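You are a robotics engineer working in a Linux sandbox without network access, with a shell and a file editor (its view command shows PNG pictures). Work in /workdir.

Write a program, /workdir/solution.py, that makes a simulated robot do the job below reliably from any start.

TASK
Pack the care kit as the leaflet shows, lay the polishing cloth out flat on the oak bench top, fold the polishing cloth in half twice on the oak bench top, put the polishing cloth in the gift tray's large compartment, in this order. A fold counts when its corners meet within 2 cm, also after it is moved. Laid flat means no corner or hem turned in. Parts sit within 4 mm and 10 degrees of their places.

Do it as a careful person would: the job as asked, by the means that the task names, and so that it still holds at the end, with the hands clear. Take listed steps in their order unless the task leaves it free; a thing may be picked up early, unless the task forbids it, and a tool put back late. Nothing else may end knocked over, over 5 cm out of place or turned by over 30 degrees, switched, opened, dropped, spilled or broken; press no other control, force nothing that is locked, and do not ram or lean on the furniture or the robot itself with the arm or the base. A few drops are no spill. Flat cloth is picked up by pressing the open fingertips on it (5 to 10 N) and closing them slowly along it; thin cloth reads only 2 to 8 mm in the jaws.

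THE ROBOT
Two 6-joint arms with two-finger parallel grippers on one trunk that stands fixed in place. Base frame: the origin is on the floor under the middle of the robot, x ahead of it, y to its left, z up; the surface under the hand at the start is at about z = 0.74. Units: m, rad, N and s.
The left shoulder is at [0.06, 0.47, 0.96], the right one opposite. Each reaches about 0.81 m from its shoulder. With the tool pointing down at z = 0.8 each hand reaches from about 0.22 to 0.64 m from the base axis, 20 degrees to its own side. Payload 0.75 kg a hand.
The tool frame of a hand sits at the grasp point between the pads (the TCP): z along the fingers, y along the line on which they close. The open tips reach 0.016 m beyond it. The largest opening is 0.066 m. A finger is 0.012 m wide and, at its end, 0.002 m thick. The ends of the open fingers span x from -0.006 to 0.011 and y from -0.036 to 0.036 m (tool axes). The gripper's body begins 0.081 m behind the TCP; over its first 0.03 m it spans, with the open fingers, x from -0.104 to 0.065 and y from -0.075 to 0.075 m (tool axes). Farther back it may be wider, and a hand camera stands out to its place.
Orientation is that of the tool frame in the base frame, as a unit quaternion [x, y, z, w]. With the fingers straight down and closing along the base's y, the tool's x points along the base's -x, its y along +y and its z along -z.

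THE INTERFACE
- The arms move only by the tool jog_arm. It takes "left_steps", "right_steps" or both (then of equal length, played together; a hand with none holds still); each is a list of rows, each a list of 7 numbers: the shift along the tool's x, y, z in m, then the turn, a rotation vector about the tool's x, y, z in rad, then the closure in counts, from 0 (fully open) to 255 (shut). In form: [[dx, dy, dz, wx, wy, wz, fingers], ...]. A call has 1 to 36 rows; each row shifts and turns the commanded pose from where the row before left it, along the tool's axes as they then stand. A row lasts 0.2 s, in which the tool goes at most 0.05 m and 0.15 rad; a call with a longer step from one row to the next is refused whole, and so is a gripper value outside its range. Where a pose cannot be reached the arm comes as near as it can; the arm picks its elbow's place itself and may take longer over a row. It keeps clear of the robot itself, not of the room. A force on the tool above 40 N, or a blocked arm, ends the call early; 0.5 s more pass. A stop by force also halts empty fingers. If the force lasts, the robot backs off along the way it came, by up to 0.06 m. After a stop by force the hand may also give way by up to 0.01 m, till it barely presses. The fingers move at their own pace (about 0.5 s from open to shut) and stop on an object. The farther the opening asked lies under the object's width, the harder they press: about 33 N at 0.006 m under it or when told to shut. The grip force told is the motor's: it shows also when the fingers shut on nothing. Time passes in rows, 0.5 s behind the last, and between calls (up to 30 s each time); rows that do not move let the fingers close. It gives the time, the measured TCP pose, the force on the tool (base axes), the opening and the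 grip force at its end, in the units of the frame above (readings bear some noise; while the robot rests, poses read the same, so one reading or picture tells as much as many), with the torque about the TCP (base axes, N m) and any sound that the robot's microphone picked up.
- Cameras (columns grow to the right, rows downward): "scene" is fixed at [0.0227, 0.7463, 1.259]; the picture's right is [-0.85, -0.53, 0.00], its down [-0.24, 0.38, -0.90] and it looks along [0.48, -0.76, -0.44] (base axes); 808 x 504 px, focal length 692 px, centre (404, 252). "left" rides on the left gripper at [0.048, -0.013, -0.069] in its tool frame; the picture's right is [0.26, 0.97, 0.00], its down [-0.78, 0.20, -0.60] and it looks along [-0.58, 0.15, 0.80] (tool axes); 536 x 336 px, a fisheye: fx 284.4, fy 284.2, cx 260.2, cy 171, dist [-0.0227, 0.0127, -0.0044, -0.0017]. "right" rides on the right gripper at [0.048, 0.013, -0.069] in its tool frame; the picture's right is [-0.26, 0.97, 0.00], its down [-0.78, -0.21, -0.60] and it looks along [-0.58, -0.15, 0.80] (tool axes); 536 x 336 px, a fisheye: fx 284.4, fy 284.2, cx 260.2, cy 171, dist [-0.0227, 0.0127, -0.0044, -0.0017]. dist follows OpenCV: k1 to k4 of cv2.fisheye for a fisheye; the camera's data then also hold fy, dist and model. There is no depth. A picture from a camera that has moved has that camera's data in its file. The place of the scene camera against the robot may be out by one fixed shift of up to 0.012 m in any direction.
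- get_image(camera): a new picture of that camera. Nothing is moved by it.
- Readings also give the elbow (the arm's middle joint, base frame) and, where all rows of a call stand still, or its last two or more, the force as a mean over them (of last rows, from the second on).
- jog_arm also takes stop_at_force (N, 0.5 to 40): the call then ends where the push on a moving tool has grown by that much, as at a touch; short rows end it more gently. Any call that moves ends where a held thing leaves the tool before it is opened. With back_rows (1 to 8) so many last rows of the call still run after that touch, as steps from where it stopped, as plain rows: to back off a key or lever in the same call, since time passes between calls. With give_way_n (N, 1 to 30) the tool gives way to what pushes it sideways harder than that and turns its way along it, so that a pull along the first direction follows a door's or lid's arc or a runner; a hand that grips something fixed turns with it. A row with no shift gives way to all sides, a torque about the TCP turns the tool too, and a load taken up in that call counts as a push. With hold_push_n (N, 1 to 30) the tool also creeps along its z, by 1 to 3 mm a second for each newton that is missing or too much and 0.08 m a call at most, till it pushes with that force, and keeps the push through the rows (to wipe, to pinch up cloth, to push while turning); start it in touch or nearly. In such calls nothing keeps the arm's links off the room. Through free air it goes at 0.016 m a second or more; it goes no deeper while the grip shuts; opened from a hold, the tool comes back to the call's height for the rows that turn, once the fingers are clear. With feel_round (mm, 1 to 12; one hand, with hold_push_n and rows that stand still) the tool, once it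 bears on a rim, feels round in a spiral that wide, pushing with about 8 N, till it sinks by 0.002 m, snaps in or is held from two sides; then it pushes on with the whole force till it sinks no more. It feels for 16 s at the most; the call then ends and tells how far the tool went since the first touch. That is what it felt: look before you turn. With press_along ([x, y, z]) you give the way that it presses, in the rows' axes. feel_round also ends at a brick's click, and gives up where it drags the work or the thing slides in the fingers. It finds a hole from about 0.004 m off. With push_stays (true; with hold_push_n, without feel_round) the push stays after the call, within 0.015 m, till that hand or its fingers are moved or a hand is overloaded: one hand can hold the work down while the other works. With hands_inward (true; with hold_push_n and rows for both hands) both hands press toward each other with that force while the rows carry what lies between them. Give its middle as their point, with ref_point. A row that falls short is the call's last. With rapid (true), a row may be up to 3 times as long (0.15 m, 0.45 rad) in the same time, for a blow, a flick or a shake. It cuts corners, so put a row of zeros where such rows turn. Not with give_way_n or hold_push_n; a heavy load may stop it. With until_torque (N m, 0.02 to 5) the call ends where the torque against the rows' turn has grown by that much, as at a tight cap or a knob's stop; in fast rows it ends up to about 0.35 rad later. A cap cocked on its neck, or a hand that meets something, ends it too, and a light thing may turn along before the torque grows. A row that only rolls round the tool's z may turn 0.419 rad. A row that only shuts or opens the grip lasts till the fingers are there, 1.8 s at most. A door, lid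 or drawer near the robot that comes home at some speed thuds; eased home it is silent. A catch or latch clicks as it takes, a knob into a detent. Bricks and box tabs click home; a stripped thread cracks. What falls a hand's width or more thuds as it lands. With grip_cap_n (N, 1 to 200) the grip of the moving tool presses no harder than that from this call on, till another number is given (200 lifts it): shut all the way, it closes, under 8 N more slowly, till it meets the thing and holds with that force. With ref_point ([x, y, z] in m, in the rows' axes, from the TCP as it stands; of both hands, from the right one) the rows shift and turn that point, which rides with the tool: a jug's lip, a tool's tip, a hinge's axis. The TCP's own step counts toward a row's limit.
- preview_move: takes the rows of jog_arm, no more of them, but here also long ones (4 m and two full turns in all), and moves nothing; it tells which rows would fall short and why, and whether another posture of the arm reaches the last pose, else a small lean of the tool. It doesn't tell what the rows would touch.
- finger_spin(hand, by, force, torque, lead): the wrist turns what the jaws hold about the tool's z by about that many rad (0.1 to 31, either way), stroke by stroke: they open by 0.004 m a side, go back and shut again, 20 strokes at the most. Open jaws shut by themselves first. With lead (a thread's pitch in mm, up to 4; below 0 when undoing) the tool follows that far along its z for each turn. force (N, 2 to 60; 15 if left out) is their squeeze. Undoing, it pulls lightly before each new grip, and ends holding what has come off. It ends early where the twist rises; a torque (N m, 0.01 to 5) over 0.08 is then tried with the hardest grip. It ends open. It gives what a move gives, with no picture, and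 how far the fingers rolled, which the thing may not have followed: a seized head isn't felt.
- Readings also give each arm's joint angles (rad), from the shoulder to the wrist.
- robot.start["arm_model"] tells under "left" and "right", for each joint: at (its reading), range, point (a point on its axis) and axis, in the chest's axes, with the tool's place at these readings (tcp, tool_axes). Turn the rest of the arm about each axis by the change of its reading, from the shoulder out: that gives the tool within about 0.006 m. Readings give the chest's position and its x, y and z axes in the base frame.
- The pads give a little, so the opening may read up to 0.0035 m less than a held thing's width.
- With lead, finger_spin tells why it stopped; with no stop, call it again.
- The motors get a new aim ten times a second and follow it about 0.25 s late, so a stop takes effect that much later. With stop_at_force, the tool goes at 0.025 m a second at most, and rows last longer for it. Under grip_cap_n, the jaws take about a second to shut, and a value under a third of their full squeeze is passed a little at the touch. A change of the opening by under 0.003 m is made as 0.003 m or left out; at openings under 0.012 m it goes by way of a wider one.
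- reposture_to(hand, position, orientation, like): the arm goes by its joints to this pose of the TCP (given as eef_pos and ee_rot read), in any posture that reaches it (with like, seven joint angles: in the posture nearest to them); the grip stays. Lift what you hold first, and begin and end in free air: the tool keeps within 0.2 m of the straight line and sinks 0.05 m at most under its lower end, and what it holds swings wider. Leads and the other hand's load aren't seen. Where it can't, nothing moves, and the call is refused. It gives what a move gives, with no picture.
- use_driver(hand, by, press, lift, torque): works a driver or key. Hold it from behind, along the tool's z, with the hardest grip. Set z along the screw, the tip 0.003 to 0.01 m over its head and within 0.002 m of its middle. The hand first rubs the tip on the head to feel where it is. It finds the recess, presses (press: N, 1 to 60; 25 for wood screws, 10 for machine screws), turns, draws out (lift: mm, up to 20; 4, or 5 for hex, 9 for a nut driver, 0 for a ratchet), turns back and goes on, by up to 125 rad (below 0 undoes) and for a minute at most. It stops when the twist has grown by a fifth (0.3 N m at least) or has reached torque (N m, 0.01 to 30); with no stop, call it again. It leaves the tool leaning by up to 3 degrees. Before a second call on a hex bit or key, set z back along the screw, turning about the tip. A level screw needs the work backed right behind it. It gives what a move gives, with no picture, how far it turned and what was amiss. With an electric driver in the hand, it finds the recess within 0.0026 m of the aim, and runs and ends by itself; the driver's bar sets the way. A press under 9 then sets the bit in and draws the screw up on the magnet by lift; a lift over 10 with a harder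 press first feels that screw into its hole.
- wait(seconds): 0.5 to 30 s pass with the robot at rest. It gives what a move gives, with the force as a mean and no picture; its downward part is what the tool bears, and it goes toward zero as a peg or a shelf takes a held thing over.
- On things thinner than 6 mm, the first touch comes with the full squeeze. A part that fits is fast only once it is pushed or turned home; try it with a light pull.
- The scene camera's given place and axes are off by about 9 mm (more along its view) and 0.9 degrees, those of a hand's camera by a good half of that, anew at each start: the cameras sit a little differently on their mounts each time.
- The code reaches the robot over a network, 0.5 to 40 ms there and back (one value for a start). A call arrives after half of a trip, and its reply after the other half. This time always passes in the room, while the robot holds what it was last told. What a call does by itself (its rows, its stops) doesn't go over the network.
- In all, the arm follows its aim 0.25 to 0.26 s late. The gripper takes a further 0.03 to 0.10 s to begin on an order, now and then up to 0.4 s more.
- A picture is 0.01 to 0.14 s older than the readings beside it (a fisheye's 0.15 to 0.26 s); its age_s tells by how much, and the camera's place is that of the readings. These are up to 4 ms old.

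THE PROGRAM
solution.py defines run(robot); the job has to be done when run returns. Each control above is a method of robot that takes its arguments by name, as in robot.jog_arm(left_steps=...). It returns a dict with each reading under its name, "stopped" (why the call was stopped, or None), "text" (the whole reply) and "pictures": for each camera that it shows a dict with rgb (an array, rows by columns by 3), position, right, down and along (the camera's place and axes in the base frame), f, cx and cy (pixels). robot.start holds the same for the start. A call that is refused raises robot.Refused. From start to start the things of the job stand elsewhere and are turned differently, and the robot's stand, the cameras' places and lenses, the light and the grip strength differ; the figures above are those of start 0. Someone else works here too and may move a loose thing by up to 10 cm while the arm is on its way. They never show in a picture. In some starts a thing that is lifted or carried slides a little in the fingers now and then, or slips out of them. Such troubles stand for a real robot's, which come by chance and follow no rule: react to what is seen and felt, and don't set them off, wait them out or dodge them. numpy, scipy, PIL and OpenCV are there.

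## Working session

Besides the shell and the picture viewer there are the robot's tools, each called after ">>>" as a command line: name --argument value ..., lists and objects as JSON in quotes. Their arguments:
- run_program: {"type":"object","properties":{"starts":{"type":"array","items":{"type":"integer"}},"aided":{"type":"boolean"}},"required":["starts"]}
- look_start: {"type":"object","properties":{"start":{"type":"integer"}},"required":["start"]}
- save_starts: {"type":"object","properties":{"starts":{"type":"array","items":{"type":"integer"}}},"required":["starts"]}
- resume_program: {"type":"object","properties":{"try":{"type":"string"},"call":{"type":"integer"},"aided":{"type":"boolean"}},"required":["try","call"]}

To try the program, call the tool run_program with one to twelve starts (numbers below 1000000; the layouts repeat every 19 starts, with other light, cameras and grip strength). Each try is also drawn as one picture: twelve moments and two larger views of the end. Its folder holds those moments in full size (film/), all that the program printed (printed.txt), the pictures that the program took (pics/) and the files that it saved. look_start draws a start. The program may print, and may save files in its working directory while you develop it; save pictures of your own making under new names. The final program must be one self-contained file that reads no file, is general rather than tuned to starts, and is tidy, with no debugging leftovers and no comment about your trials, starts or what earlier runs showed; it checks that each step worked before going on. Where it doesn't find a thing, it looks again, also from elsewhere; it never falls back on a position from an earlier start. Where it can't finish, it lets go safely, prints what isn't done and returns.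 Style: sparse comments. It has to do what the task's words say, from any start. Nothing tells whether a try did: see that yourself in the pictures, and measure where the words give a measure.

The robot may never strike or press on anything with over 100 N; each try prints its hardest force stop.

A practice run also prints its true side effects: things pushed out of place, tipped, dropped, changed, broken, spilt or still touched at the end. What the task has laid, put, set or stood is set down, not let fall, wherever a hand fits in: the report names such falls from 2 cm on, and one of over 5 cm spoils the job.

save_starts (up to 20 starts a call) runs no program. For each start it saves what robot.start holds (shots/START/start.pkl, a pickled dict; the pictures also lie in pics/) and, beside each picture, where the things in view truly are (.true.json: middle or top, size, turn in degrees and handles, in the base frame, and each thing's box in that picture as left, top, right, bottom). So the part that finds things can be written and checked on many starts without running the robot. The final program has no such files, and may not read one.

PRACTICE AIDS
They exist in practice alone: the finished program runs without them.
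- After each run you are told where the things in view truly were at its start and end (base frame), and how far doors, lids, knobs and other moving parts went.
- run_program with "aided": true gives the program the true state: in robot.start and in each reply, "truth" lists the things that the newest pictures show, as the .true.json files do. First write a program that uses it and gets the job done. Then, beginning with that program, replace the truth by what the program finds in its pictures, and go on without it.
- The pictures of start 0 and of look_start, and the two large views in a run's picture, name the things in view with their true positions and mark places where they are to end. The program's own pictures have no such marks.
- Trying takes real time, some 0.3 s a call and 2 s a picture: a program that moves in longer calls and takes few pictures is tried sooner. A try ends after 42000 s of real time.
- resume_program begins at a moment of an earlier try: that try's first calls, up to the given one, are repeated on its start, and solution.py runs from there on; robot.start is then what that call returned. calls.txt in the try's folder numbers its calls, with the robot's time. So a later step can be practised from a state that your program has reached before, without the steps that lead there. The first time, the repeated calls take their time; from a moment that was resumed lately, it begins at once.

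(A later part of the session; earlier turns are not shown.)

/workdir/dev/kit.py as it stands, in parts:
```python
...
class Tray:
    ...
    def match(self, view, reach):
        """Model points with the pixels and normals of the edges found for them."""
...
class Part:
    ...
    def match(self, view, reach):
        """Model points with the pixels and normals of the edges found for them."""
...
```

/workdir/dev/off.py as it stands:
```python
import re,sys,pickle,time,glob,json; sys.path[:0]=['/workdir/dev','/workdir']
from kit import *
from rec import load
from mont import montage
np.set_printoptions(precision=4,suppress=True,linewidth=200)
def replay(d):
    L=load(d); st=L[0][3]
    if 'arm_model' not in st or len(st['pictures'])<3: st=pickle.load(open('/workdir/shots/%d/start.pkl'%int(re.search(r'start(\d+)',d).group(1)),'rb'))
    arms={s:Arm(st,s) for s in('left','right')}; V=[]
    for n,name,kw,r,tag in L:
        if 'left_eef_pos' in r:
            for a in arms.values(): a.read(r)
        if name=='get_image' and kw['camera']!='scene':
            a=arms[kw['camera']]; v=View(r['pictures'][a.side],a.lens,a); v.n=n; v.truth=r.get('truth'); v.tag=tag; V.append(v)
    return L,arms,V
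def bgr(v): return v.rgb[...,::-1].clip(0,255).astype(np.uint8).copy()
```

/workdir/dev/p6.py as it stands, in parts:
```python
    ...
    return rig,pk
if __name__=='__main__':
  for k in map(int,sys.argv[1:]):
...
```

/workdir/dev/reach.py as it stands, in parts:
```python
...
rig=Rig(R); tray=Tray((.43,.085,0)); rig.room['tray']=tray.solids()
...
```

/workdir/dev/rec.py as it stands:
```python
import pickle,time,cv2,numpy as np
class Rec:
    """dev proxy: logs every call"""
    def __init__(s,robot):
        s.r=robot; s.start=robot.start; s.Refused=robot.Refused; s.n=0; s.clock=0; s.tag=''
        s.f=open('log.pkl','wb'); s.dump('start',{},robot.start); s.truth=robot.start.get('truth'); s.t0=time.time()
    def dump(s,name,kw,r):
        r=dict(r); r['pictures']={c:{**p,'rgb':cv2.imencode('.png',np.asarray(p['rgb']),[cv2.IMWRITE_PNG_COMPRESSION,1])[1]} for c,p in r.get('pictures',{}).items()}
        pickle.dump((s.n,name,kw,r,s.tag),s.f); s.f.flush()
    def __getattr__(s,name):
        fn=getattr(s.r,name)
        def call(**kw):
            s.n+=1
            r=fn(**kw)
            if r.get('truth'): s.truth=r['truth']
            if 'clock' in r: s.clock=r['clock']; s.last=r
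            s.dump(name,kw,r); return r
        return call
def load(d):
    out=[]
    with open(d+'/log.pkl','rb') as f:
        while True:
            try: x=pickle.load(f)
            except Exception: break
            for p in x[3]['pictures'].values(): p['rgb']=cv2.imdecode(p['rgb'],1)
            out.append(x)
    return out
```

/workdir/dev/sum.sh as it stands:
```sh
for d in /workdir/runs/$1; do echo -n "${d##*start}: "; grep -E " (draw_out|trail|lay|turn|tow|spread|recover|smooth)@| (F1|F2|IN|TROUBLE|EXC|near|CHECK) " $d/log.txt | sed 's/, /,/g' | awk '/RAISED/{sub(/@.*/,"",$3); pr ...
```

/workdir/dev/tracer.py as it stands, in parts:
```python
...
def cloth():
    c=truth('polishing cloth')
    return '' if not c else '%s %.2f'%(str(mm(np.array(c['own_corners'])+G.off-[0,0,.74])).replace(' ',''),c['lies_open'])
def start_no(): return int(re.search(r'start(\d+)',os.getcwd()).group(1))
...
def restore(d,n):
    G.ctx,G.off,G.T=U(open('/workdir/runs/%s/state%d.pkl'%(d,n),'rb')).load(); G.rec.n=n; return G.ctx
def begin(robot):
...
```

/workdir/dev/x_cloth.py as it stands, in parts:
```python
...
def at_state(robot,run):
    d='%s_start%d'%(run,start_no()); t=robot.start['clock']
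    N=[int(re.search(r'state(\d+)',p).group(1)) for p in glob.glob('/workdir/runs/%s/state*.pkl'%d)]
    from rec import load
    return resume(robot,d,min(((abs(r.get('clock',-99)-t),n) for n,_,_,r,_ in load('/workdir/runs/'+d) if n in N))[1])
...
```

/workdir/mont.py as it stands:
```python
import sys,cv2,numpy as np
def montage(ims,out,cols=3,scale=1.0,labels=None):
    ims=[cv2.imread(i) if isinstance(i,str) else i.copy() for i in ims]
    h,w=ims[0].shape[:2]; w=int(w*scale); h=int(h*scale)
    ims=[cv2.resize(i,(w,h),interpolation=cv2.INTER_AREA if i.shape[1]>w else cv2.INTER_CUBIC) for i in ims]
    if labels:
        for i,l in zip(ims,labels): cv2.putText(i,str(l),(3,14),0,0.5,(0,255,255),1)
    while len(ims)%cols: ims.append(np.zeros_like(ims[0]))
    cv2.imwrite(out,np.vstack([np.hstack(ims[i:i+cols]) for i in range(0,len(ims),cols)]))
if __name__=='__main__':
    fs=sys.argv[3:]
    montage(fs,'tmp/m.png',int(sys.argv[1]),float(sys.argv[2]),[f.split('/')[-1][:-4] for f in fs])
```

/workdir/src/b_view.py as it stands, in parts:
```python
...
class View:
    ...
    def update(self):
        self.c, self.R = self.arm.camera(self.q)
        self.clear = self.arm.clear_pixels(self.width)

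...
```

>>> run_program --starts '[6,8,10,11,12,13,14,15,16,17,18,3]' --aided true

```text
start 6: the program ran to its end; ended at 1266 s after 673 calls; force stops 0; side effects: care basket was pushed out of place; picture: runs/081_start6/film.png
truly, at the start (base frame, m): silver dip jar middle [0.398, 0.268, 0.772], turned -91.0 degrees; gem wash bottle middle [0.582, 0.235, 0.757], turned -102.0 degrees; rouge stick middle [0.452, 0.318, 0.772], turned 114.0 degrees; polish stick middle [0.323, 0.208, 0.768], turned 129.0 degrees; buffing block middle [0.283, 0.32, 0.768], turned -52.0 degrees; polishing cloth middle [0.525, -0.379, 0.759], its own corners [[0.608, -0.282, 0.781], [0.429, -0.306, 0.745], [0.435, -0.466, 0.745], [0.614, -0.431, 0.747]], 40% lying open; oak bench top top [0.595, 0.085, 0.74], turned -90.0 degrees; gift tray's large compartment top [0.346, 0.085, 0.745], turned -90.0 degrees; gift tray middle [0.38, 0.085, 0.753], turned -90.0 degrees; care goods board middle [0.394, 0.268, 0.744], turned -91.0 degrees; care kit leaflet middle [0.736, 0.131, 0.873], turned -79.0 degrees; small basket middle [0.522, -0.378, 0.77], turned -88.0 degrees
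truly, at the end (base frame, m): silver dip jar middle [0.398, 0.268, 0.772], turned -91.0 degrees; gem wash bottle middle [0.582, 0.235, 0.757], turned -102.0 degrees; rouge stick middle [0.452, 0.318, 0.772], turned 114.0 degrees; polish stick middle [0.323, 0.208, 0.768], turned 129.0 degrees; buffing block middle [0.283, 0.32, 0.768], turned -52.0 degrees; polishing cloth middle [0.399, -0.187, 0.747], its own corners [[0.398, -0.355, 0.753], [0.292, -0.175, 0.744], [0.356, -0.045, 0.741], [0.406, -0.17, 0.741]], 50% lying open; oak bench top top [0.595, 0.085, 0.74], turned -90.0 degrees; gift tray middle [0.38, 0.085, 0.753], turned -90.0 degrees; care goods board middle [0.394, 0.268, 0.744], turned -91.0 degrees; small basket middle [0.716, -0.483, 0.77], turned -91.0 degrees

start 8: the program ran to its end; ended at 1261 s after 655 calls; force stops 0; side effects: care basket was pushed out of place; picture: runs/081_start8/film.png
truly, at the start (base frame, m): silver dip jar middle [0.456, 0.273, 0.772], turned -86.0 degrees; gem wash bottle middle [0.516, 0.283, 0.786], turned 179.0 degrees; rouge stick middle [0.637, 0.207, 0.75], turned -170.0 degrees; polish stick middle [0.403, 0.286, 0.78], turned 180.0 degrees; buffing block middle [0.294, 0.279, 0.769], turned -131.0 degrees; polishing cloth middle [0.633, -0.456, 0.759], its own corners [[0.699, -0.346, 0.781], [0.526, -0.401, 0.745], [0.559, -0.557, 0.745], [0.73, -0.493, 0.747]], 40% lying open; oak bench top top [0.645, 0.085, 0.74], turned -90.0 degrees; gift tray's large compartment top [0.395, 0.085, 0.745], turned -90.0 degrees; teal t-shirt middle [0.627, 0.63, 0.766], its own corners (two of the hem, then the upper outer ends) [[0.604, 0.685, 0.746], [0.651, 0.66, 0.742], [0.593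, 0.621, 0.741], [0.773, 0.632, 0.747]], the middle of its top edge [0.665, 0.591, 0.742], 20% lying open; gift tray middle [0.43, 0.085, 0.753], turned -90.0 degrees
truly, at the end (base frame, m): silver dip jar middle [0.456, 0.273, 0.772], turned -86.0 degrees; gem wash bottle middle [0.516, 0.283, 0.786], turned 179.0 degrees; rouge stick middle [0.637, 0.207, 0.75], turned -170.0 degrees; polish stick middle [0.403, 0.286, 0.78], turned 180.0 degrees; polishing cloth middle [0.409, -0.421, 0.742], its own corners [[0.265, -0.284, 0.749], [0.27, -0.554, 0.748], [0.548, -0.554, 0.741], [0.494, -0.327, 0.741]], 98% lying open; oak bench top top [0.645, 0.085, 0.74], turned -90.0 degrees; care goods board middle [0.453, 0.272, 0.744], turned -86.0 degrees; small basket middle [0.719, -0.472, 0.77], turned -90.0 degrees; teal t-shirt middle [0.627, 0.63, 0.766], its own corners (two of the hem, then the upper outer ends) [[0.604, 0.685, 0.746], [0.651, 0.66, 0.742], [0.593, 0.621, 0.741], [0.773, 0.632, 0.747]], the middle of its top edge [0.665, 0.591, 0.742], 20% lying open

start 10: the program ran to its end; ended at 1274 s after 675 calls; force stops 0; side effects: care basket was pushed out of place; picture: runs/081_start10/film.png
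truly, at the start (base frame, m): silver dip jar middle [0.447, 0.243, 0.772], turned -78.0 degrees; gem wash bottle middle [0.627, 0.261, 0.756], turned 88.0 degrees; rouge stick middle [0.301, 0.342, 0.75], turned 0.0 degrees; polish stick middle [0.315, 0.206, 0.77], turned 113.0 degrees; buffing block middle [0.326, 0.265, 0.771], turned -90.0 degrees; polishing cloth middle [0.592, -0.406, 0.759], its own corners [[0.633, -0.285, 0.781], [0.475, -0.374, 0.745], [0.54, -0.52, 0.745], [0.694, -0.422, 0.747]], 40% lying open; oak bench top top [0.645, 0.085, 0.74], turned -90.0 degrees; gift tray's large compartment top [0.396, 0.085, 0.745], turned -90.0 degrees; care goods board middle [0.44, 0.265, 0.744], turned -90.0 degrees; gift tray middle [0.43, 0.085, 0.753], turned -90.0 degrees
truly, at the end (base frame, m): silver dip jar middle [0.447, 0.243, 0.772], turned -78.0 degrees; gem wash bottle middle [0.627, 0.261, 0.756], turned 88.0 degrees; rouge stick middle [0.301, 0.342, 0.75], turned 0.0 degrees; polish stick middle [0.315, 0.206, 0.77], turned 113.0 degrees; buffing block middle [0.326, 0.265, 0.771], turned -90.0 degrees; polishing cloth middle [0.477, -0.221, 0.743], its own corners [[0.623, -0.359, 0.741], [0.354, -0.348, 0.741], [0.335, -0.092, 0.744], [0.598, -0.084, 0.741]], 96% lying open; oak bench top top [0.645, 0.085, 0.74], turned -90.0 degrees; gift tray's large compartment top [0.396, 0.085, 0.745], turned -90.0 degrees; small basket middle [0.724, -0.473, 0.77], turned -89.0 degrees; care kit leaflet middle [0.75, 0.059, 0.873], turned -93.0 degrees; gift tray middle [0.43, 0.085, 0.753], turned -90.0 degrees; care goods board middle [0.44, 0.265, 0.744], turned -90.0 degrees

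start 11: the program ran to its end; ended at 1257 s after 636 calls; force stops 0; side effects: care basket was pushed out of place; picture: runs/081_start11/film.png
truly, at the start (base frame, m): silver dip jar middle [0.448, 0.317, 0.768], turned -91.0 degrees; gem wash bottle middle [0.508, 0.237, 0.786], turned 137.0 degrees; rouge stick middle [0.498, 0.298, 0.78], turned -154.0 degrees; polish stick middle [0.386, 0.204, 0.771], turned -105.0 degrees; buffing block middle [0.285, 0.256, 0.768], turned -104.0 degrees; polishing cloth middle [0.662, -0.487, 0.759], its own corners [[0.778, -0.434, 0.781], [0.604, -0.381, 0.745], [0.543, -0.529, 0.745], [0.72, -0.572, 0.747]], 41% lying open; oak bench top top [0.645, 0.085, 0.74], turned -90.0 degrees; gift tray's large compartment top [0.395, 0.085, 0.745], turned -90.0 degrees; care goods board middle [0.448, 0.265, 0.744], turned -88.0 degrees; gift tray middle [0.43, 0.085, 0.753], turned -90.0 degrees
truly, at the end (base frame, m): silver dip jar middle [0.448, 0.317, 0.768], turned -91.0 degrees; gem wash bottle middle [0.508, 0.237, 0.786], turned 137.0 degrees; rouge stick middle [0.498, 0.298, 0.78], turned -154.0 degrees; polish stick middle [0.386, 0.204, 0.771], turned -105.0 degrees; buffing block middle [0.285, 0.256, 0.768], turned -104.0 degrees; polishing cloth middle [0.426, -0.219, 0.743], its own corners [[0.569, -0.078, 0.746], [0.551, -0.341, 0.741], [0.292, -0.357, 0.741], [0.3, -0.096, 0.741]], 95% lying open; oak bench top top [0.645, 0.085, 0.74], turned -90.0 degrees; gift tray's large compartment top [0.395, 0.085, 0.745], turned -90.0 degrees; gift tray middle [0.43, 0.085, 0.753], turned -90.0 degrees; care goods board middle [0.448, 0.265, 0.744], turned -88.0 degrees; teal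 t-shirt middle [0.627, 0.631, 0.766], its own corners (two of the hem, then the upper outer ends) [[0.604, 0.686, 0.746], [0.65, 0.66, 0.742], [0.593, 0.621, 0.741], [0.773, 0.632, 0.747]], the middle of its top edge [0.665, 0.591, 0.742], 20% lying open

start 12: the program ran to its end; ended at 1279 s after 652 calls; force stops 0; side effects: care basket was pushed out of place; picture: runs/081_start12/film.png
truly, at the start (base frame, m): silver dip jar middle [0.455, 0.251, 0.772], turned -118.0 degrees; gem wash bottle middle [0.636, 0.231, 0.755], turned -93.0 degrees; rouge stick middle [0.391, 0.206, 0.769], turned 108.0 degrees; polish stick middle [0.277, 0.283, 0.772], turned 47.0 degrees; buffing block middle [0.34, 0.315, 0.768], turned -17.0 degrees; polishing cloth middle [0.513, -0.402, 0.759], its own corners [[0.621, -0.333, 0.781], [0.442, -0.305, 0.745], [0.402, -0.459, 0.745], [0.583, -0.478, 0.747]], 41% lying open; oak bench top top [0.645, 0.085, 0.74], turned -90.0 degrees; gift tray's large compartment top [0.396, 0.085, 0.745], turned -90.0 degrees; care goods board middle [0.44, 0.265, 0.744], turned -90.0 degrees; gift tray middle [0.43, 0.085, 0.753], turned -90.0 degrees; small basket middle [0.51, -0.4, 0.77], turned -105.0 degrees
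truly, at the end (base frame, m): silver dip jar middle [0.455, 0.251, 0.772], turned -118.0 degrees; gem wash bottle middle [0.636, 0.231, 0.755], turned -93.0 degrees; rouge stick middle [0.391, 0.206, 0.769], turned 108.0 degrees; polish stick middle [0.277, 0.283, 0.772], turned 47.0 degrees; buffing block middle [0.34, 0.315, 0.768], turned -17.0 degrees; polishing cloth middle [0.358, -0.205, 0.742], its own corners [[0.223, -0.351, 0.737], [0.243, -0.099, 0.724], [0.482, -0.06, 0.743], [0.482, -0.305, 0.774]], 96% lying open; oak bench top top [0.645, 0.085, 0.74], turned -90.0 degrees; gift tray's large compartment top [0.396, 0.085, 0.745], turned -90.0 degrees; gift tray middle [0.43, 0.085, 0.753], turned -90.0 degrees; care goods board middle [0.44, 0.265, 0.744], turned -90.0 degrees

start 13: the program ran to its end; ended at 1137 s after 597 calls; force stops 0; side effects: care basket was pushed out of place; picture: runs/081_start13/film.png
truly, at the start (base frame, m): silver dip jar middle [0.489, 0.235, 0.772], turned 81.0 degrees; gem wash bottle middle [0.398, 0.267, 0.786], turned -148.0 degrees; rouge stick middle [0.336, 0.341, 0.75], turned 180.0 degrees; polish stick middle [0.285, 0.35, 0.75], turned 6.0 degrees; buffing block middle [0.326, 0.265, 0.771], turned -90.0 degrees; polishing cloth middle [0.705, -0.418, 0.759], its own corners [[0.786, -0.319, 0.781], [0.607, -0.347, 0.745], [0.616, -0.507, 0.745], [0.795, -0.469, 0.747]], 40% lying open; oak bench top top [0.645, 0.085, 0.74], turned -90.0 degrees; gift tray's large compartment top [0.396, 0.085, 0.745], turned -90.0 degrees; gift tray middle [0.43, 0.085, 0.753], turned -90.0 degrees; care goods board middle [0.44, 0.265, 0.744], turned -90.0 degrees
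truly, at the end (base frame, m): silver dip jar middle [0.489, 0.235, 0.772], turned 81.0 degrees; gem wash bottle middle [0.398, 0.267, 0.786], turned -148.0 degrees; rouge stick middle [0.336, 0.341, 0.75], turned 180.0 degrees; polish stick middle [0.285, 0.35, 0.75], turned 6.0 degrees; buffing block middle [0.326, 0.265, 0.771], turned -90.0 degrees; polishing cloth middle [0.402, 0.084, 0.751], its own corners [[0.475, 0.016, 0.751], [0.446, 0.027, 0.756], [0.462, 0.065, 0.774], [0.471, 0.019, 0.746]], 27% lying open; oak bench top top [0.645, 0.085, 0.74], turned -90.0 degrees; gift tray's large compartment top [0.395, 0.085, 0.745], turned -90.0 degrees; gift tray middle [0.43, 0.085, 0.753], turned -90.0 degrees; care goods board middle [0.44, 0.265, 0.744], turned -90.0 degrees; care kit leaflet middle [0.751, 0.112, 0.873], turned -101.0 degrees; teal t-shirt middle [0.627, 0.63, 0.766], its own corners (two of the hem, then the upper outer ends) [[0.604, 0.685, 0.746], [0.651, 0.66, 0.742], [0.593, 0.621, 0.741], [0.773, 0.632, 0.747]], the middle of its top edge [0.665, 0.591, 0.742], 20% lying open

start 14: the program ran to its end; ended at 1012 s after 566 calls; force stops 0; side effects: care basket was pushed out of place; picture: runs/081_start14/film.png
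truly, at the start (base frame, m): silver dip jar middle [0.396, 0.267, 0.772], turned -87.0 degrees; gem wash bottle middle [0.567, 0.206, 0.755], turned 38.0 degrees; rouge stick middle [0.412, 0.22, 0.772], turned -92.0 degrees; polish stick middle [0.295, 0.251, 0.78], turned 23.0 degrees; buffing block middle [0.489, 0.278, 0.771], turned -87.0 degrees; polishing cloth middle [0.67, -0.454, 0.759], its own corners [[0.745, -0.351, 0.781], [0.568, -0.389, 0.745], [0.587, -0.548, 0.745], [0.763, -0.5, 0.747]], 39% lying open; oak bench top top [0.595, 0.085, 0.74], turned -90.0 degrees; gift tray's large compartment top [0.346, 0.085, 0.745], turned -90.0 degrees; care goods board middle [0.393, 0.267, 0.744], turned -87.0 degrees; gift tray middle [0.38, 0.085, 0.753], turned -90.0 degrees; care kit leaflet middle [0.716, 0.157, 0.873], turned -87.0 degrees
truly, at the end (base frame, m): silver dip jar middle [0.396, 0.267, 0.772], turned -87.0 degrees; gem wash bottle middle [0.567, 0.206, 0.755], turned 38.0 degrees; rouge stick middle [0.412, 0.22, 0.772], turned -92.0 degrees; polish stick middle [0.295, 0.251, 0.78], turned 23.0 degrees; buffing block middle [0.489, 0.278, 0.771], turned -87.0 degrees; polishing cloth middle [0.347, 0.098, 0.751], its own corners [[0.41, 0.025, 0.752], [0.416, 0.044, 0.755], [0.409, 0.029, 0.76], [0.406, 0.035, 0.75]], 26% lying open; oak bench top top [0.595, 0.085, 0.74], turned -90.0 degrees; gift tray's large compartment top [0.345, 0.085, 0.745], turned -90.0 degrees; gift tray middle [0.38, 0.085, 0.753], turned -90.0 degrees; care goods board middle [0.393, 0.267, 0.744], turned -87.0 degrees; care kit leaflet middle [0.716, 0.157, 0.873], turned -87.0 degrees

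start 15: the program ran to its end; ended at 1290 s after 691 calls; force stops 0; side effects: care basket was pushed out of place; picture: runs/081_start15/film.png
truly, at the start (base frame, m): silver dip jar middle [0.51, 0.313, 0.769], turned 91.0 degrees; gem wash bottle middle [0.389, 0.298, 0.786], turned 175.0 degrees; rouge stick middle [0.514, 0.249, 0.78], turned 118.0 degrees; polish stick middle [0.433, 0.285, 0.78], turned -125.0 degrees; buffing block middle [0.267, 0.323, 0.751], turned -74.0 degrees; polishing cloth middle [0.49, -0.396, 0.759], its own corners [[0.601, -0.333, 0.781], [0.424, -0.295, 0.745], [0.375, -0.447, 0.745], [0.555, -0.476, 0.747]], 40% lying open; oak bench top top [0.645, 0.085, 0.74], turned -90.0 degrees; gift tray's large compartment top [0.396, 0.085, 0.745], turned -90.0 degrees; care goods board middle [0.443, 0.276, 0.744], turned -99.0 degrees; gift tray middle [0.43, 0.085, 0.753], turned -90.0 degrees; small basket middle [0.487, -0.394, 0.77], turned -108.0 degrees; care kit leaflet middle [0.792, 0.153, 0.873], turned -107.0 degrees
truly, at the end (base frame, m): silver dip jar middle [0.51, 0.313, 0.769], turned 91.0 degrees; gem wash bottle middle [0.389, 0.298, 0.786], turned 175.0 degrees; rouge stick middle [0.514, 0.249, 0.78], turned 118.0 degrees; polish stick middle [0.433, 0.285, 0.78], turned -125.0 degrees; buffing block middle [0.267, 0.323, 0.751], turned -74.0 degrees; polishing cloth middle [0.401, -0.125, 0.753], its own corners [[0.335, -0.102, 0.741], [0.368, -0.121, 0.769], [0.335, -0.096, 0.743], [0.474, -0.097, 0.741]], 28% lying open; oak bench top top [0.645, 0.085, 0.74], turned -90.0 degrees; gift tray's large compartment top [0.398, 0.086, 0.745], turned -90.0 degrees; gift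 tray middle [0.432, 0.086, 0.753], turned -90.0 degrees; care goods board middle [0.443, 0.276, 0.744], turned -99.0 degrees

start 16: the program ran to its end; ended at 1289 s after 689 calls; force stops 0; side effects: care basket was pushed out of place; picture: runs/081_start16/film.png
truly, at the start (base frame, m): silver dip jar middle [0.446, 0.282, 0.772], turned -124.0 degrees; gem wash bottle middle [0.578, 0.291, 0.786], turned -110.0 degrees; rouge stick middle [0.343, 0.338, 0.75], turned 179.0 degrees; polish stick middle [0.526, 0.342, 0.75], turned 180.0 degrees; buffing block middle [0.306, 0.265, 0.771], turned 180.0 degrees; polishing cloth middle [0.532, -0.412, 0.759], its own corners [[0.575, -0.292, 0.781], [0.416, -0.378, 0.745], [0.477, -0.525, 0.745], [0.633, -0.431, 0.747]], 40% lying open; oak bench top top [0.645, 0.085, 0.74], turned -90.0 degrees; gift tray's large compartment top [0.396, 0.085, 0.745], turned -90.0 degrees; gift tray middle [0.43, 0.085, 0.753], turned -90.0 degrees; care goods board middle [0.444, 0.26, 0.744], turned -90.0 degrees; small basket middle [0.528, -0.413, 0.77], turned -67.0 degrees; care kit leaflet middle [0.76, -0.011, 0.873], turned -91.0 degrees
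truly, at the end (base frame, m): silver dip jar middle [0.446, 0.282, 0.772], turned -124.0 degrees; gem wash bottle middle [0.578, 0.291, 0.786], turned -110.0 degrees; rouge stick middle [0.343, 0.338, 0.75], turned 179.0 degrees; polish stick middle [0.526, 0.342, 0.75], turned 180.0 degrees; buffing block middle [0.306, 0.265, 0.771], turned 180.0 degrees; polishing cloth middle [0.4, 0.089, 0.751], its own corners [[0.461, 0.028, 0.75], [0.46, 0.044, 0.779], [0.477, 0.026, 0.75], [0.47, 0.026, 0.753]], 27% lying open; oak bench top top [0.645, 0.085, 0.74], turned -90.0 degrees; gift tray's large compartment top [0.395, 0.085, 0.745], turned -90.0 degrees; gift tray middle [0.43, 0.085, 0.753], turned -90.0 degrees; care goods board middle [0.444, 0.26, 0.744], turned -90.0 degrees; care kit leaflet middle [0.76, -0.011, 0.873], turned -91.0 degrees

start 17: the program ran to its end; ended at 948 s after 519 calls; force stops 0; side effects: care basket was pushed out of place; picture: runs/081_start17/film.png
truly, at the start (base frame, m): silver dip jar middle [0.481, 0.285, 0.772], turned -170.0 degrees; gem wash bottle middle [0.542, 0.253, 0.786], turned 158.0 degrees; rouge stick middle [0.394, 0.254, 0.78], turned 77.0 degrees; polish stick middle [0.351, 0.206, 0.77], turned -150.0 degrees; buffing block middle [0.337, 0.291, 0.771], turned -96.0 degrees; polishing cloth middle [0.512, -0.339, 0.759], its own corners [[0.617, -0.265, 0.781], [0.437, -0.245, 0.745], [0.404, -0.401, 0.745], [0.586, -0.412, 0.747]], 40% lying open; oak bench top top [0.645, 0.085, 0.74], turned -90.0 degrees; gift tray's large compartment top [0.396, 0.085, 0.745], turned -90.0 degrees; care goods board middle [0.44, 0.265, 0.744], turned -90.0 degrees; gift tray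 middle [0.43, 0.085, 0.753], turned -90.0 degrees; small basket middle [0.509, -0.337, 0.77], turned -102.0 degrees
truly, at the end (base frame, m): silver dip jar middle [0.481, 0.285, 0.772], turned -170.0 degrees; gem wash bottle middle [0.542, 0.253, 0.786], turned 158.0 degrees; rouge stick middle [0.394, 0.254, 0.78], turned 77.0 degrees; polish stick middle [0.352, 0.206, 0.77], turned -150.0 degrees; buffing block middle [0.337, 0.291, 0.771], turned -96.0 degrees; polishing cloth middle [0.399, 0.087, 0.751], its own corners [[0.459, 0.007, 0.766], [0.442, 0.029, 0.775], [0.459, 0.018, 0.746], [0.464, 0.038, 0.747]], 26% lying open; oak bench top top [0.645, 0.085, 0.74], turned -90.0 degrees; gift tray's large compartment top [0.396, 0.085, 0.745], turned -90.0 degrees; gift tray middle [0.43, 0.085, 0.753], turned -90.0 degrees; care goods board middle [0.44, 0.265, 0.744], turned -90.0 degrees; care kit leaflet middle [0.79, 0.068, 0.873], turned -78.0 degrees

start 18: the program ran to its end; ended at 1256 s after 681 calls; force stops 0; side effects: care basket was pushed out of place; picture: runs/081_start18/film.png
truly, at the start (base frame, m): silver dip jar middle [0.404, 0.25, 0.772], turned -83.0 degrees; gem wash bottle middle [0.462, 0.25, 0.786], turned 39.0 degrees; rouge stick middle [0.344, 0.35, 0.75], turned -1.0 degrees; polish stick middle [0.411, 0.314, 0.772], turned 106.0 degrees; buffing block middle [0.3, 0.213, 0.764], turned 91.0 degrees; polishing cloth middle [0.632, -0.434, 0.759], its own corners [[0.709, -0.332, 0.781], [0.531, -0.367, 0.745], [0.547, -0.526, 0.745], [0.723, -0.481, 0.747]], 41% lying open; oak bench top top [0.645, 0.085, 0.74], turned -90.0 degrees; gift tray's large compartment top [0.396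, 0.085, 0.745], turned -90.0 degrees; care goods board middle [0.44, 0.265, 0.744], turned -90.0 degrees; gift tray middle [0.43, 0.085, 0.753], turned -90.0 degrees
truly, at the end (base frame, m): silver dip jar middle [0.404, 0.25, 0.772], turned -83.0 degrees; gem wash bottle middle [0.462, 0.25, 0.786], turned 39.0 degrees; rouge stick middle [0.344, 0.35, 0.75], turned -1.0 degrees; polish stick middle [0.411, 0.314, 0.772], turned 106.0 degrees; buffing block middle [0.3, 0.213, 0.764], turned 90.0 degrees; polishing cloth middle [0.448, -0.149, 0.746], its own corners [[0.553, -0.214, 0.751], [0.561, -0.172, 0.741], [0.355, -0.229, 0.741], [0.347, -0.155, 0.753]], 51% lying open; oak bench top top [0.645, 0.085, 0.74], turned -90.0 degrees; gift tray's large compartment top [0.396, 0.086, 0.745], turned -90.0 degrees; gift tray middle [0.43, 0.086, 0.753], turned -90.0 degrees; care goods board middle [0.44, 0.265, 0.744], turned -90.0 degrees; small basket middle [0.72, -0.481, 0.77], turned -91.0 degrees; teal t-shirt middle [0.627, 0.63, 0.766], its own corners (two of the hem, then the upper outer ends) [[0.604, 0.685, 0.746], [0.651, 0.66, 0.742], [0.593, 0.621, 0.741], [0.773, 0.632, 0.747]], the middle of its top edge [0.665, 0.591, 0.742], 20% lying open

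start 3: the program ran to its end; ended at 1281 s after 694 calls; force stops 0; side effects: care basket was pushed out of place; picture: runs/081_start3/film.png
truly, at the start (base frame, m): silver dip jar middle [0.446, 0.293, 0.772], turned 47.0 degrees; gem wash bottle middle [0.625, 0.213, 0.778], turned 59.0 degrees; rouge stick middle [0.556, 0.27, 0.78], turned -42.0 degrees; polish stick middle [0.342, 0.206, 0.77], turned -174.0 degrees; buffing block middle [0.355, 0.333, 0.751], turned 110.0 degrees; polishing cloth middle [0.482, -0.459, 0.759], its own corners [[0.591, -0.393, 0.781], [0.413, -0.36, 0.745], [0.369, -0.514, 0.745], [0.55, -0.537, 0.747]], 40% lying open; oak bench top top [0.645, 0.085, 0.74], turned -90.0 degrees; gift tray's large compartment top [0.396, 0.085, 0.745], turned -90.0 degrees; gift tray middle [0.43, 0.085, 0.753], turned -90.0 degrees; small basket middle [0.479, -0.457, 0.77], turned -106.0 degrees; teal t-shirt middle [0.627, 0.63, 0.766], its own corners (two of the hem, then the upper outer ends) [[0.604, 0.685, 0.746], [0.651, 0.66, 0.742], [0.593, 0.621, 0.741], [0.773, 0.632, 0.747]], the middle of its top edge [0.665, 0.591, 0.742], 20% lying open
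truly, at the end (base frame, m): silver dip jar middle [0.446, 0.293, 0.772], turned 47.0 degrees; gem wash bottle middle [0.625, 0.213, 0.778], turned 59.0 degrees; rouge stick middle [0.556, 0.27, 0.78], turned -42.0 degrees; polish stick middle [0.342, 0.206, 0.77], turned -174.0 degrees; buffing block middle [0.355, 0.333, 0.751], turned 110.0 degrees; polishing cloth middle [0.372, -0.211, 0.742], its own corners [[0.238, -0.359, 0.738], [0.228, -0.087, 0.747], [0.498, -0.068, 0.743], [0.511, -0.339, 0.747]], 97% lying open; oak bench top top [0.645, 0.085, 0.74], turned -90.0 degrees; gift tray's large compartment top [0.396, 0.086, 0.745], turned -90.0 degrees; gift tray middle [0.43, 0.086, 0.753], turned -90.0 degrees; care goods board middle [0.44, 0.265, 0.744], turned -90.0 degrees
```

```bash
cd /workdir; sh dev/sum.sh '081_*'
```

```text
10: draw_out41 u42 w99 lay99 w98 FLAT.98(120,t238) {155  F1 [[5,-7,6],[-4,10,2]]} {181  F2 [[-5,9,2],[-11,16,6],[16,9,12]] 28} trail58 trail54 u54 w43 lay43 trail38 u40 w34 lay34 u36 w34 lay34 u40 w37 lay37 u39 w38 lay38 u39 w38 lay38 trail33 trail37 u46 w93 lay93 w96 w97 w96 lay96 !spread {675  EXC SystemError('time') [('run',40),('spread',2006),('see',7)]} 
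11: draw_out37 u38 recover34 trail55 !lay recover26 trail45 u44 recover35 trail44 trail40 trail41 trail37 trail40 trail44 u52 u49 u47 recover42 trail54 !lay !trail recover21 trail40 u41 u40 w92 lay92 w94 w95 w94 w96 w94 lay94 w94 w95 w93 lay93 w93 w95 !spread {636  EXC SystemError('time') [('run',40),('spread',2006),('see',7)]} 
12: draw_out44 u41 u40 u39 u40 u41 w97 lay97 w99 FLAT.99(166,t342) {199  F1 [[0,-5,7],[-13,1,10]]} {225  F2 [[-14,20,7],[-12,2,7],[31,135,8]] 140} trail34 u35 u35 u35 w41 lay41 trail48 u48 recover45 trail50 u52 w70 lay70 w71 w70 w93 lay93 w93 w93 w94 w95 w97 u97 w97 lay97 w96 w98 !lay !spread {652  EXC SystemError('time') [('run',40),('spread',2029),('open_out',1979),} 
13: draw_out41 u46 u47 w90 lay90 w99 w98 FLAT.98(142,t293) {176  F1 [[-5,-9,13],[-79,23,6]]} trail28 trail31 u31 !lay recover42 trail38 u40 w85 lay85 w88 w88 w87 w87 w97 lay97 w97 w99 w97 w98 lay98 w98 w99 w99 FLAT.99(520,t1017) {555  F1 [[-15,-10,18],[0,-2,5]]} {581  F2 [[3,-2,7],[-28,13,12],[-6,42,36]] 45} {597  IN [[4,-3,5],[-25,8,10],[-9,46,28]] 51} 
14: draw_out44 u44 u44 w99 lay99 w98 w98 w00 lay00 w00 FLAT.00(192,t370) {225  F1 [[2,-5,11],[-10,3,2]]} {251  F2 [[-11,3,2],[-11,2,7],[-13,25,8]] 28} trail39 u38 u36 w98 lay98 w99 FLAT.99(342,t628) {375  F1 [[4,-3,4],[-11,3,6]]} {401  F2 [[-5,2,2],[-11,4,2],[-9,7,4]] 12} trail44 u42 u41 w00 lay00 w99 FLAT.99(491,t884) {524  F1 [[-2,2,2],[-3,10,5]]} {550  F2 [[-1,11,0],[0,15,9],[-1,-3,11]] 18} {566  IN [[4,-10,2],[10,9,5],[3,-6,10]] 20} 
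15: draw_out38 u43 w51 lay51 u58 u57 w97 lay97 w97 FLAT.97(185,t356) {217  F1 [[-8,-1,2],[-7,2,2]]} {243  F2 [[-7,1,2],[9,-8,4],[-4,-1,12]] 18} trail51 u50 u50 w99 lay99 w99 FLAT.99(332,t610) {365  F1 [[-4,-3,19],[-3,36,15]]} trail29 u29 recover28 recover28 trail35 u36 w77 lay77 w80 w78 w90 w85 w97 lay97 w97 w97 FLAT.97(595,t1117) {628  F1 [[-5,-20,15],[21,8,20]]} trail43 u42 u41 !lay recover28 !spread {691  EXC SystemError('time') [('run',40),('spread',2006),('see',7)]} 
16: draw_out40 u41 w99 lay99 w99 w99 FLAT.99(134,t281) {166  F1 [[-2,-9,2],[-22,-2,3]]} {192  F2 [[8,0,0],[-22,-1,4],[10,-1,8]] 32} trail51 u51 w99 lay99 w00 FLAT.00(271,t525) {303  F1 [[-9,-3,2],[-26,-9,1]]} {329  F2 [[-5,-20,1],[-26,-8,1],[-2,-4,6]] 27} trail49 u48 w50 lay50 u51 w53 lay53 u54 w53 lay53 u54 w55 lay55 u59 w98 lay98 w99 FLAT.99(615,t1161) {647  F1 [[-2,1,13],[9,10,4]]} {673  F2 [[16,-2,0],[11,6,1],[-3,16,30]] 26} {689  IN [[16,-2,0],[9,-2,3],[-1,16,29]] 25} 
17: draw_out43 u45 u46 w99 lay99 w98 FLAT.98(125,t245) {158  F1 [[-29,-4,14],[-70,16,5]]} trail28 u29 trail51 u52 recover40 trail31 u32 u32 u32 u31 recover32 trail64 w96 lay96 w96 w98 w98 lay98 w98 FLAT.98(445,t825) {479  F1 [[9,-1,10],[-11,-26,0]]} {505  F2 [[11,25,1],[1,-15,21],[-20,18,40]] 41} {519  IN [[5,20,1],[0,-11,20],[-17,11,29]] 31} 
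18: draw_out41 trail30 trail53 u53 u57 w58 lay58 u63 u62 w99 lay99 w99 FLAT.99(226,t433) {259  F1 [[-23,12,2],[-4,4,2]]} {285  F2 [[3,2,0],[-15,11,15],[-35,32,17]] 48} trail33 u35 u36 u36 w95 lay95 w92 w96 w99 lay99 w97 w98 FLAT.98(488,t891) {521  F1 [[-5,1,2],[8,20,40]]} trail24 trail39 trail42 u42 recover40 u42 recover38 trail24 trail51 u51 !spread {681  EXC SystemError('time') [('run',40),('spread',2029),('open_out',1986),} 
3: draw_out43 u46 u47 w94 lay94 w95 w95 w99 lay99 w99 FLAT.99(193,t385) {225  F1 [[-14,0,2],[-4,5,6]]} {251  F2 [[-5,5,6],[9,13,8],[-63,98,13]] 117} trail32 u33 trail37 trail50 u52 recover41 u40 w77 lay77 w78 w76 w80 w79 w80 u77 trail48 u58 u59 u58 u58 u58 u59 recover59 u59 u59 u59 u59 u59 u58 recover58 trail37 u37 u38 !lay !spread {694  EXC SystemError('time') [('run',40),('spread',2029),('open_out',1979),} 
6: draw_out41 u42 w98 lay98 w99 FLAT.99(116,t227) {149  F1 [[6,-12,18],[-12,20,13]]} {175  F2 [[-7,15,7],[-13,5,24],[-43,17,39]] 46} trail47 u47 u47 w43 lay43 u44 w43 lay43 u44 w42 lay42 u44 w43 lay43 u44 w44 lay44 u45 w44 lay44 u44 w44 lay44 u45 w44 lay44 u43 trail47 recover46 u48 u51 u50 !spread {673  EXC SystemError('time') [('run',40),('spread',2029),('open_out',1986),} 
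8: draw_out46 u47 w90 lay90 w97 w99 u98 FLAT.98(144,t292) {176  F1 [[-10,-9,12],[-7,-1,0]]} {202  F2 [[9,1,0],[-7,9,5],[7,19,11]] 20} trail33 trail45 u47 w95 lay95 w97 w96 w97 lay97 w97 w97 w98 lay98 w98 w98 w97 lay97 w98 w98 w98 lay98 w98 w98 w97 lay97 w97 w98 w97 lay97 w98 !spread {655  EXC SystemError('time') [('run',40),('spread',2026),('unroll',1957),('} 
```

```bash
cd /workdir/dev; cat > folds.py <<'EOF'
"""folds.py pattern.. : stores the views after each fold in tmp/folds_RUN.pkl"""
from off import *
import re,tracer
def collect(pat):
  out=[]
  for d in sorted(glob.glob('/workdir/runs/'+pat)):
    L,arms,V=replay(d); end=None
    ctx=tracer.U(open(sorted(glob.glob(d+'/state*.pkl'),key=lambda p:(len(p),p))[-1],'rb')).load()
    for x in ctx[0]['f'].rig.arms: arms[x.side].errors=x.errors
    for l in open(d+'/log.txt'):
        m=re.match(r'\s*(\d+)\s+\d+\s+(\w+)(@\d+)?',l)
        if not m: continue
        if m.group(2)=='see': end=int(m.group(3)[1:])
        if m.group(2) in('F1','F2','IN'):
            vs=[v for v in V if end<v.n<=int(m.group(1))]
            for v in vs: v.update()
            T=[t for v in vs for t in v.truth or [] if t['name']=='polishing cloth']
            out.append((d.split('/')[-1].replace('start',''),int(m.group(1)),m.group(2),vs,np.array(T[-1]['own_corners'])+ctx[1]))
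  return out
if __name__=='__main__':
    for r in sys.argv[1:]:
        D=collect(r+'_*'); pickle.dump(D,open('/workdir/tmp/folds_%s.pkl'%r,'wb')); print(r,[(k,sum(d[2]==k for d in D)) for k in('F1','F2','IN')])
EOF
python3 folds.py 081; sed -n '/^class View/,/^def is_wood/p' ../src/b_view.py | head -120; sed -n '/^def viewpoint/,/^def inspect/p' ../src/f_survey.py
```

```text
081 [('F1', 20), ('F2', 15), ('IN', 4)]
class View:
    """A picture with the best known pose of the camera that took it."""

    def __init__(self, picture, lens, arm=None):
        self.lens, self.arm = lens, arm
        self.rgb = np.asarray(picture["rgb"], np.float32)
        if arm is None:
            self.c = np.array(picture["position"], float)
            self.R = np.column_stack([picture[k] for k in ("right", "down", "along")])
            self.rgb = self.rgb * self.gains(np.ones(3, np.float32))
            self.clear = np.ones(lens.shape, np.uint8)
        else:
            self.q, self.width = arm.q.copy(), arm.width
            arm.gains = self.gains(arm.gains)
            self.rgb = self.rgb * arm.gains
            self.update()

    def gains(self, before):
        """Channel gains that give the bench its usual colour."""
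        coarse = self.rgb[::4, ::4]
        wood = coarse[is_wood(coarse * before) & (coarse[..., 0] > 90)]
        if len(wood) < 400:
            return before
        level = np.percentile(wood[:, 0], 70)
        return (np.array([175, 125, 76]) / np.median(wood / wood[:, :1], 0) / level).astype(np.float32)

    def update(self):
        self.c, self.R = self.arm.camera(self.q)
        self.clear = self.arm.clear_pixels(self.width)

    def pixels(self, points, pose=None):
        c, R = pose or (self.c, self.R)
        return self.lens.pixels((np.asarray(points) - c) @ R)

    def rays(self, uv):
        return self.lens.rays(uv) @ self.R.T

    def on_plane(self, uv, z):
        d = self.rays(uv)
        return self.c + d * ((z - self.c[2]) / np.minimum(d[..., 2:], -0.02))

    def sees(self, points, screens=()):
        """Which points are in the picture, and hidden neither by the fingers nor by the given solids."""
        seen = sample(self.clear, self.pixels(points), cv2.INTER_NEAREST) > 0
        if screens:
            sight = points[:, None] + unit(self.c - points)[:, None] * np.geomspace(0.003, 0.12, 24)[:, None]
            for solid in screens:
                seen &= solid.gaps(sight.reshape(-1, 3)).reshape(sight.shape[:2]).min(1) > 0
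        return seen

    def normals(self, points, along, outward, pose=None):
        uv = self.pixels(points, pose)
        t = unit(self.pixels(points + 1e-4 * unit(along), pose) - uv)
        n = np.stack([-t[..., 1], t[..., 0]], -1)
        out = self.pixels(points + 1e-4 * unit(outward), pose) - uv
        return uv, n * np.sign((out * n).sum(-1, keepdims=True))

    def find_edges(self, uv, n, reach, level, accept, clear=None):
        """Looks along each normal for a change of colour that `level` rates highly; gives which were found, and where."""
        steps = np.arange(-reach - 3, reach + 3.1, 0.5)
        places = uv[:, None] + n[:, None] * steps[:, None]
        colours = sample(self.rgb, places, cv2.INTER_CUBIC)
        free = sample(self.clear if clear is None else clear, places, cv2.INTER_NEAREST) > 0
        rise, steps = level(colours[:, 8:-4] - colours[:, 4:-8]), steps[6:-6]
        good = accept(colours[:, 1:-11], colours[:, 11:-1], rise) & free[:, 1:-11] & free[:, 11:-1]
        good &= (rise >= np.roll(rise, 1, 1)) & (rise > np.roll(rise, -1, 1))
        good[:, [0, -1]] = False
        k = np.argmax(good * rise * np.exp(-(steps / reach) ** 2), 1).clip(1, len(steps) - 2)
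        i = np.arange(len(k))
        a, b, c = rise[i, k - 1], rise[i, k], rise[i, k + 1]
        shift = steps[k] + 0.25 * (a - c) / np.minimum(a - 2 * b + c, -1e-3)
        return good[i, k], uv + n * shift[:, None]


def fit_motion(views, matches, about, spread, scale):
    """The shift and the turn about a place that best bring model points onto the edges found for them."""
    slopes, misses = [], []
    for view, (points, uv, n) in zip(views, matches):
        here = view.pixels(points)
        slope = np.column_stack([((view.pixels(points + step) - here) * n).sum(1) / 1e-4 for step in 1e-4 * np.eye(3)])
        slopes.append(np.hstack([slope, np.cross(points - about, slope)]) * spread)
        misses.append(((uv - here) * n).sum(1))
    J, r, x = np.vstack(slopes), np.concatenate(misses), np.zeros(6)
    for widen in (4, 3, 2, 1.5, 1, 1, 1):
        weighted = J.T / ((widen * scale) ** 2 + (r - J @ x) ** 2)
        x = np.linalg.solve(weighted @ J + np.eye(6), weighted @ r)
    return x * spread


class Plan:
    """A grid over part of the bench, to lay pictures out on."""

    def __init__(self, low, high, cell):
        self.low, self.cell = np.array(low, float), cell
        self.xy = np.dstack(np.meshgrid(*[np.arange(a, b, cell) for a, b in zip(low, high)]))
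        self.shape = self.xy.shape[:2]

    def lay(self, view, z):
        """A view's colours on the plane at height z, and where it sees that plane."""
        uv = view.pixels(np.dstack([self.xy, np.full(self.shape, z)]))
        return sample(view.rgb, uv), sample(view.clear, uv, cv2.INTER_NEAREST) > 0

    def cells(self, points):
        return (np.asarray(points)[..., :2] - self.low) / self.cell

    def places(self, cells):
        return self.low + np.asarray(cells) * self.cell

    def fill(self, polygon):
        mask = np.zeros(self.shape, np.uint8)
        return cv2.fillPoly(mask, [np.round(self.cells(polygon) * 8).astype(np.int32)], 1, shift=3) > 0


def disc(radius):
    return cv2.getStructuringElement(cv2.MORPH_ELLIPSE, (2 * radius + 1,) * 2)


def morph(mask, operation, radius):
    return cv2.morphologyEx(mask.astype(np.uint8), operation, disc(radius)) > 0

def viewpoint(rig, arm, target, distance, toward, slant, yaw=None, ray=(-0.35, 0.0, 0.94)):
    """Joint angles from which the hand's camera looks at a target, slanted toward a bearing, or nearly so."""
    options = []
    for relax in (0, 0.15, 0.3, 0.45, 0.6, 0.9):
        sight = heading(toward) * math.sin(slant) - UP * math.cos(slant)
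        sight = sight + relax * unit(at(target - arm.chain.shoulder, 0))
        for turn in np.arange(-3, 3.1, 0.25):
            R = swing(downward(turn) @ ray, sight) @ downward(turn)
            q = arm.solve(arm.facing(target, distance, R, ray), R, 0.005)
            if q is not None and abs(q[3]) < 1.4 and q[4] > 0.25:
                options.append((8 * relax + (np.abs(q - arm.goal).max() if yaw is None else 2 * abs(wrap(turn - yaw))), q))
    options.sort(key=lambda option: option[0])
    return next((q for _, q in options if rig.arm_gap(arm, q, OPEN) > 0.025 and rig.apart(arm, q) > 0.025), None)


def inspect(rig, arm, target, distance, ways):
```

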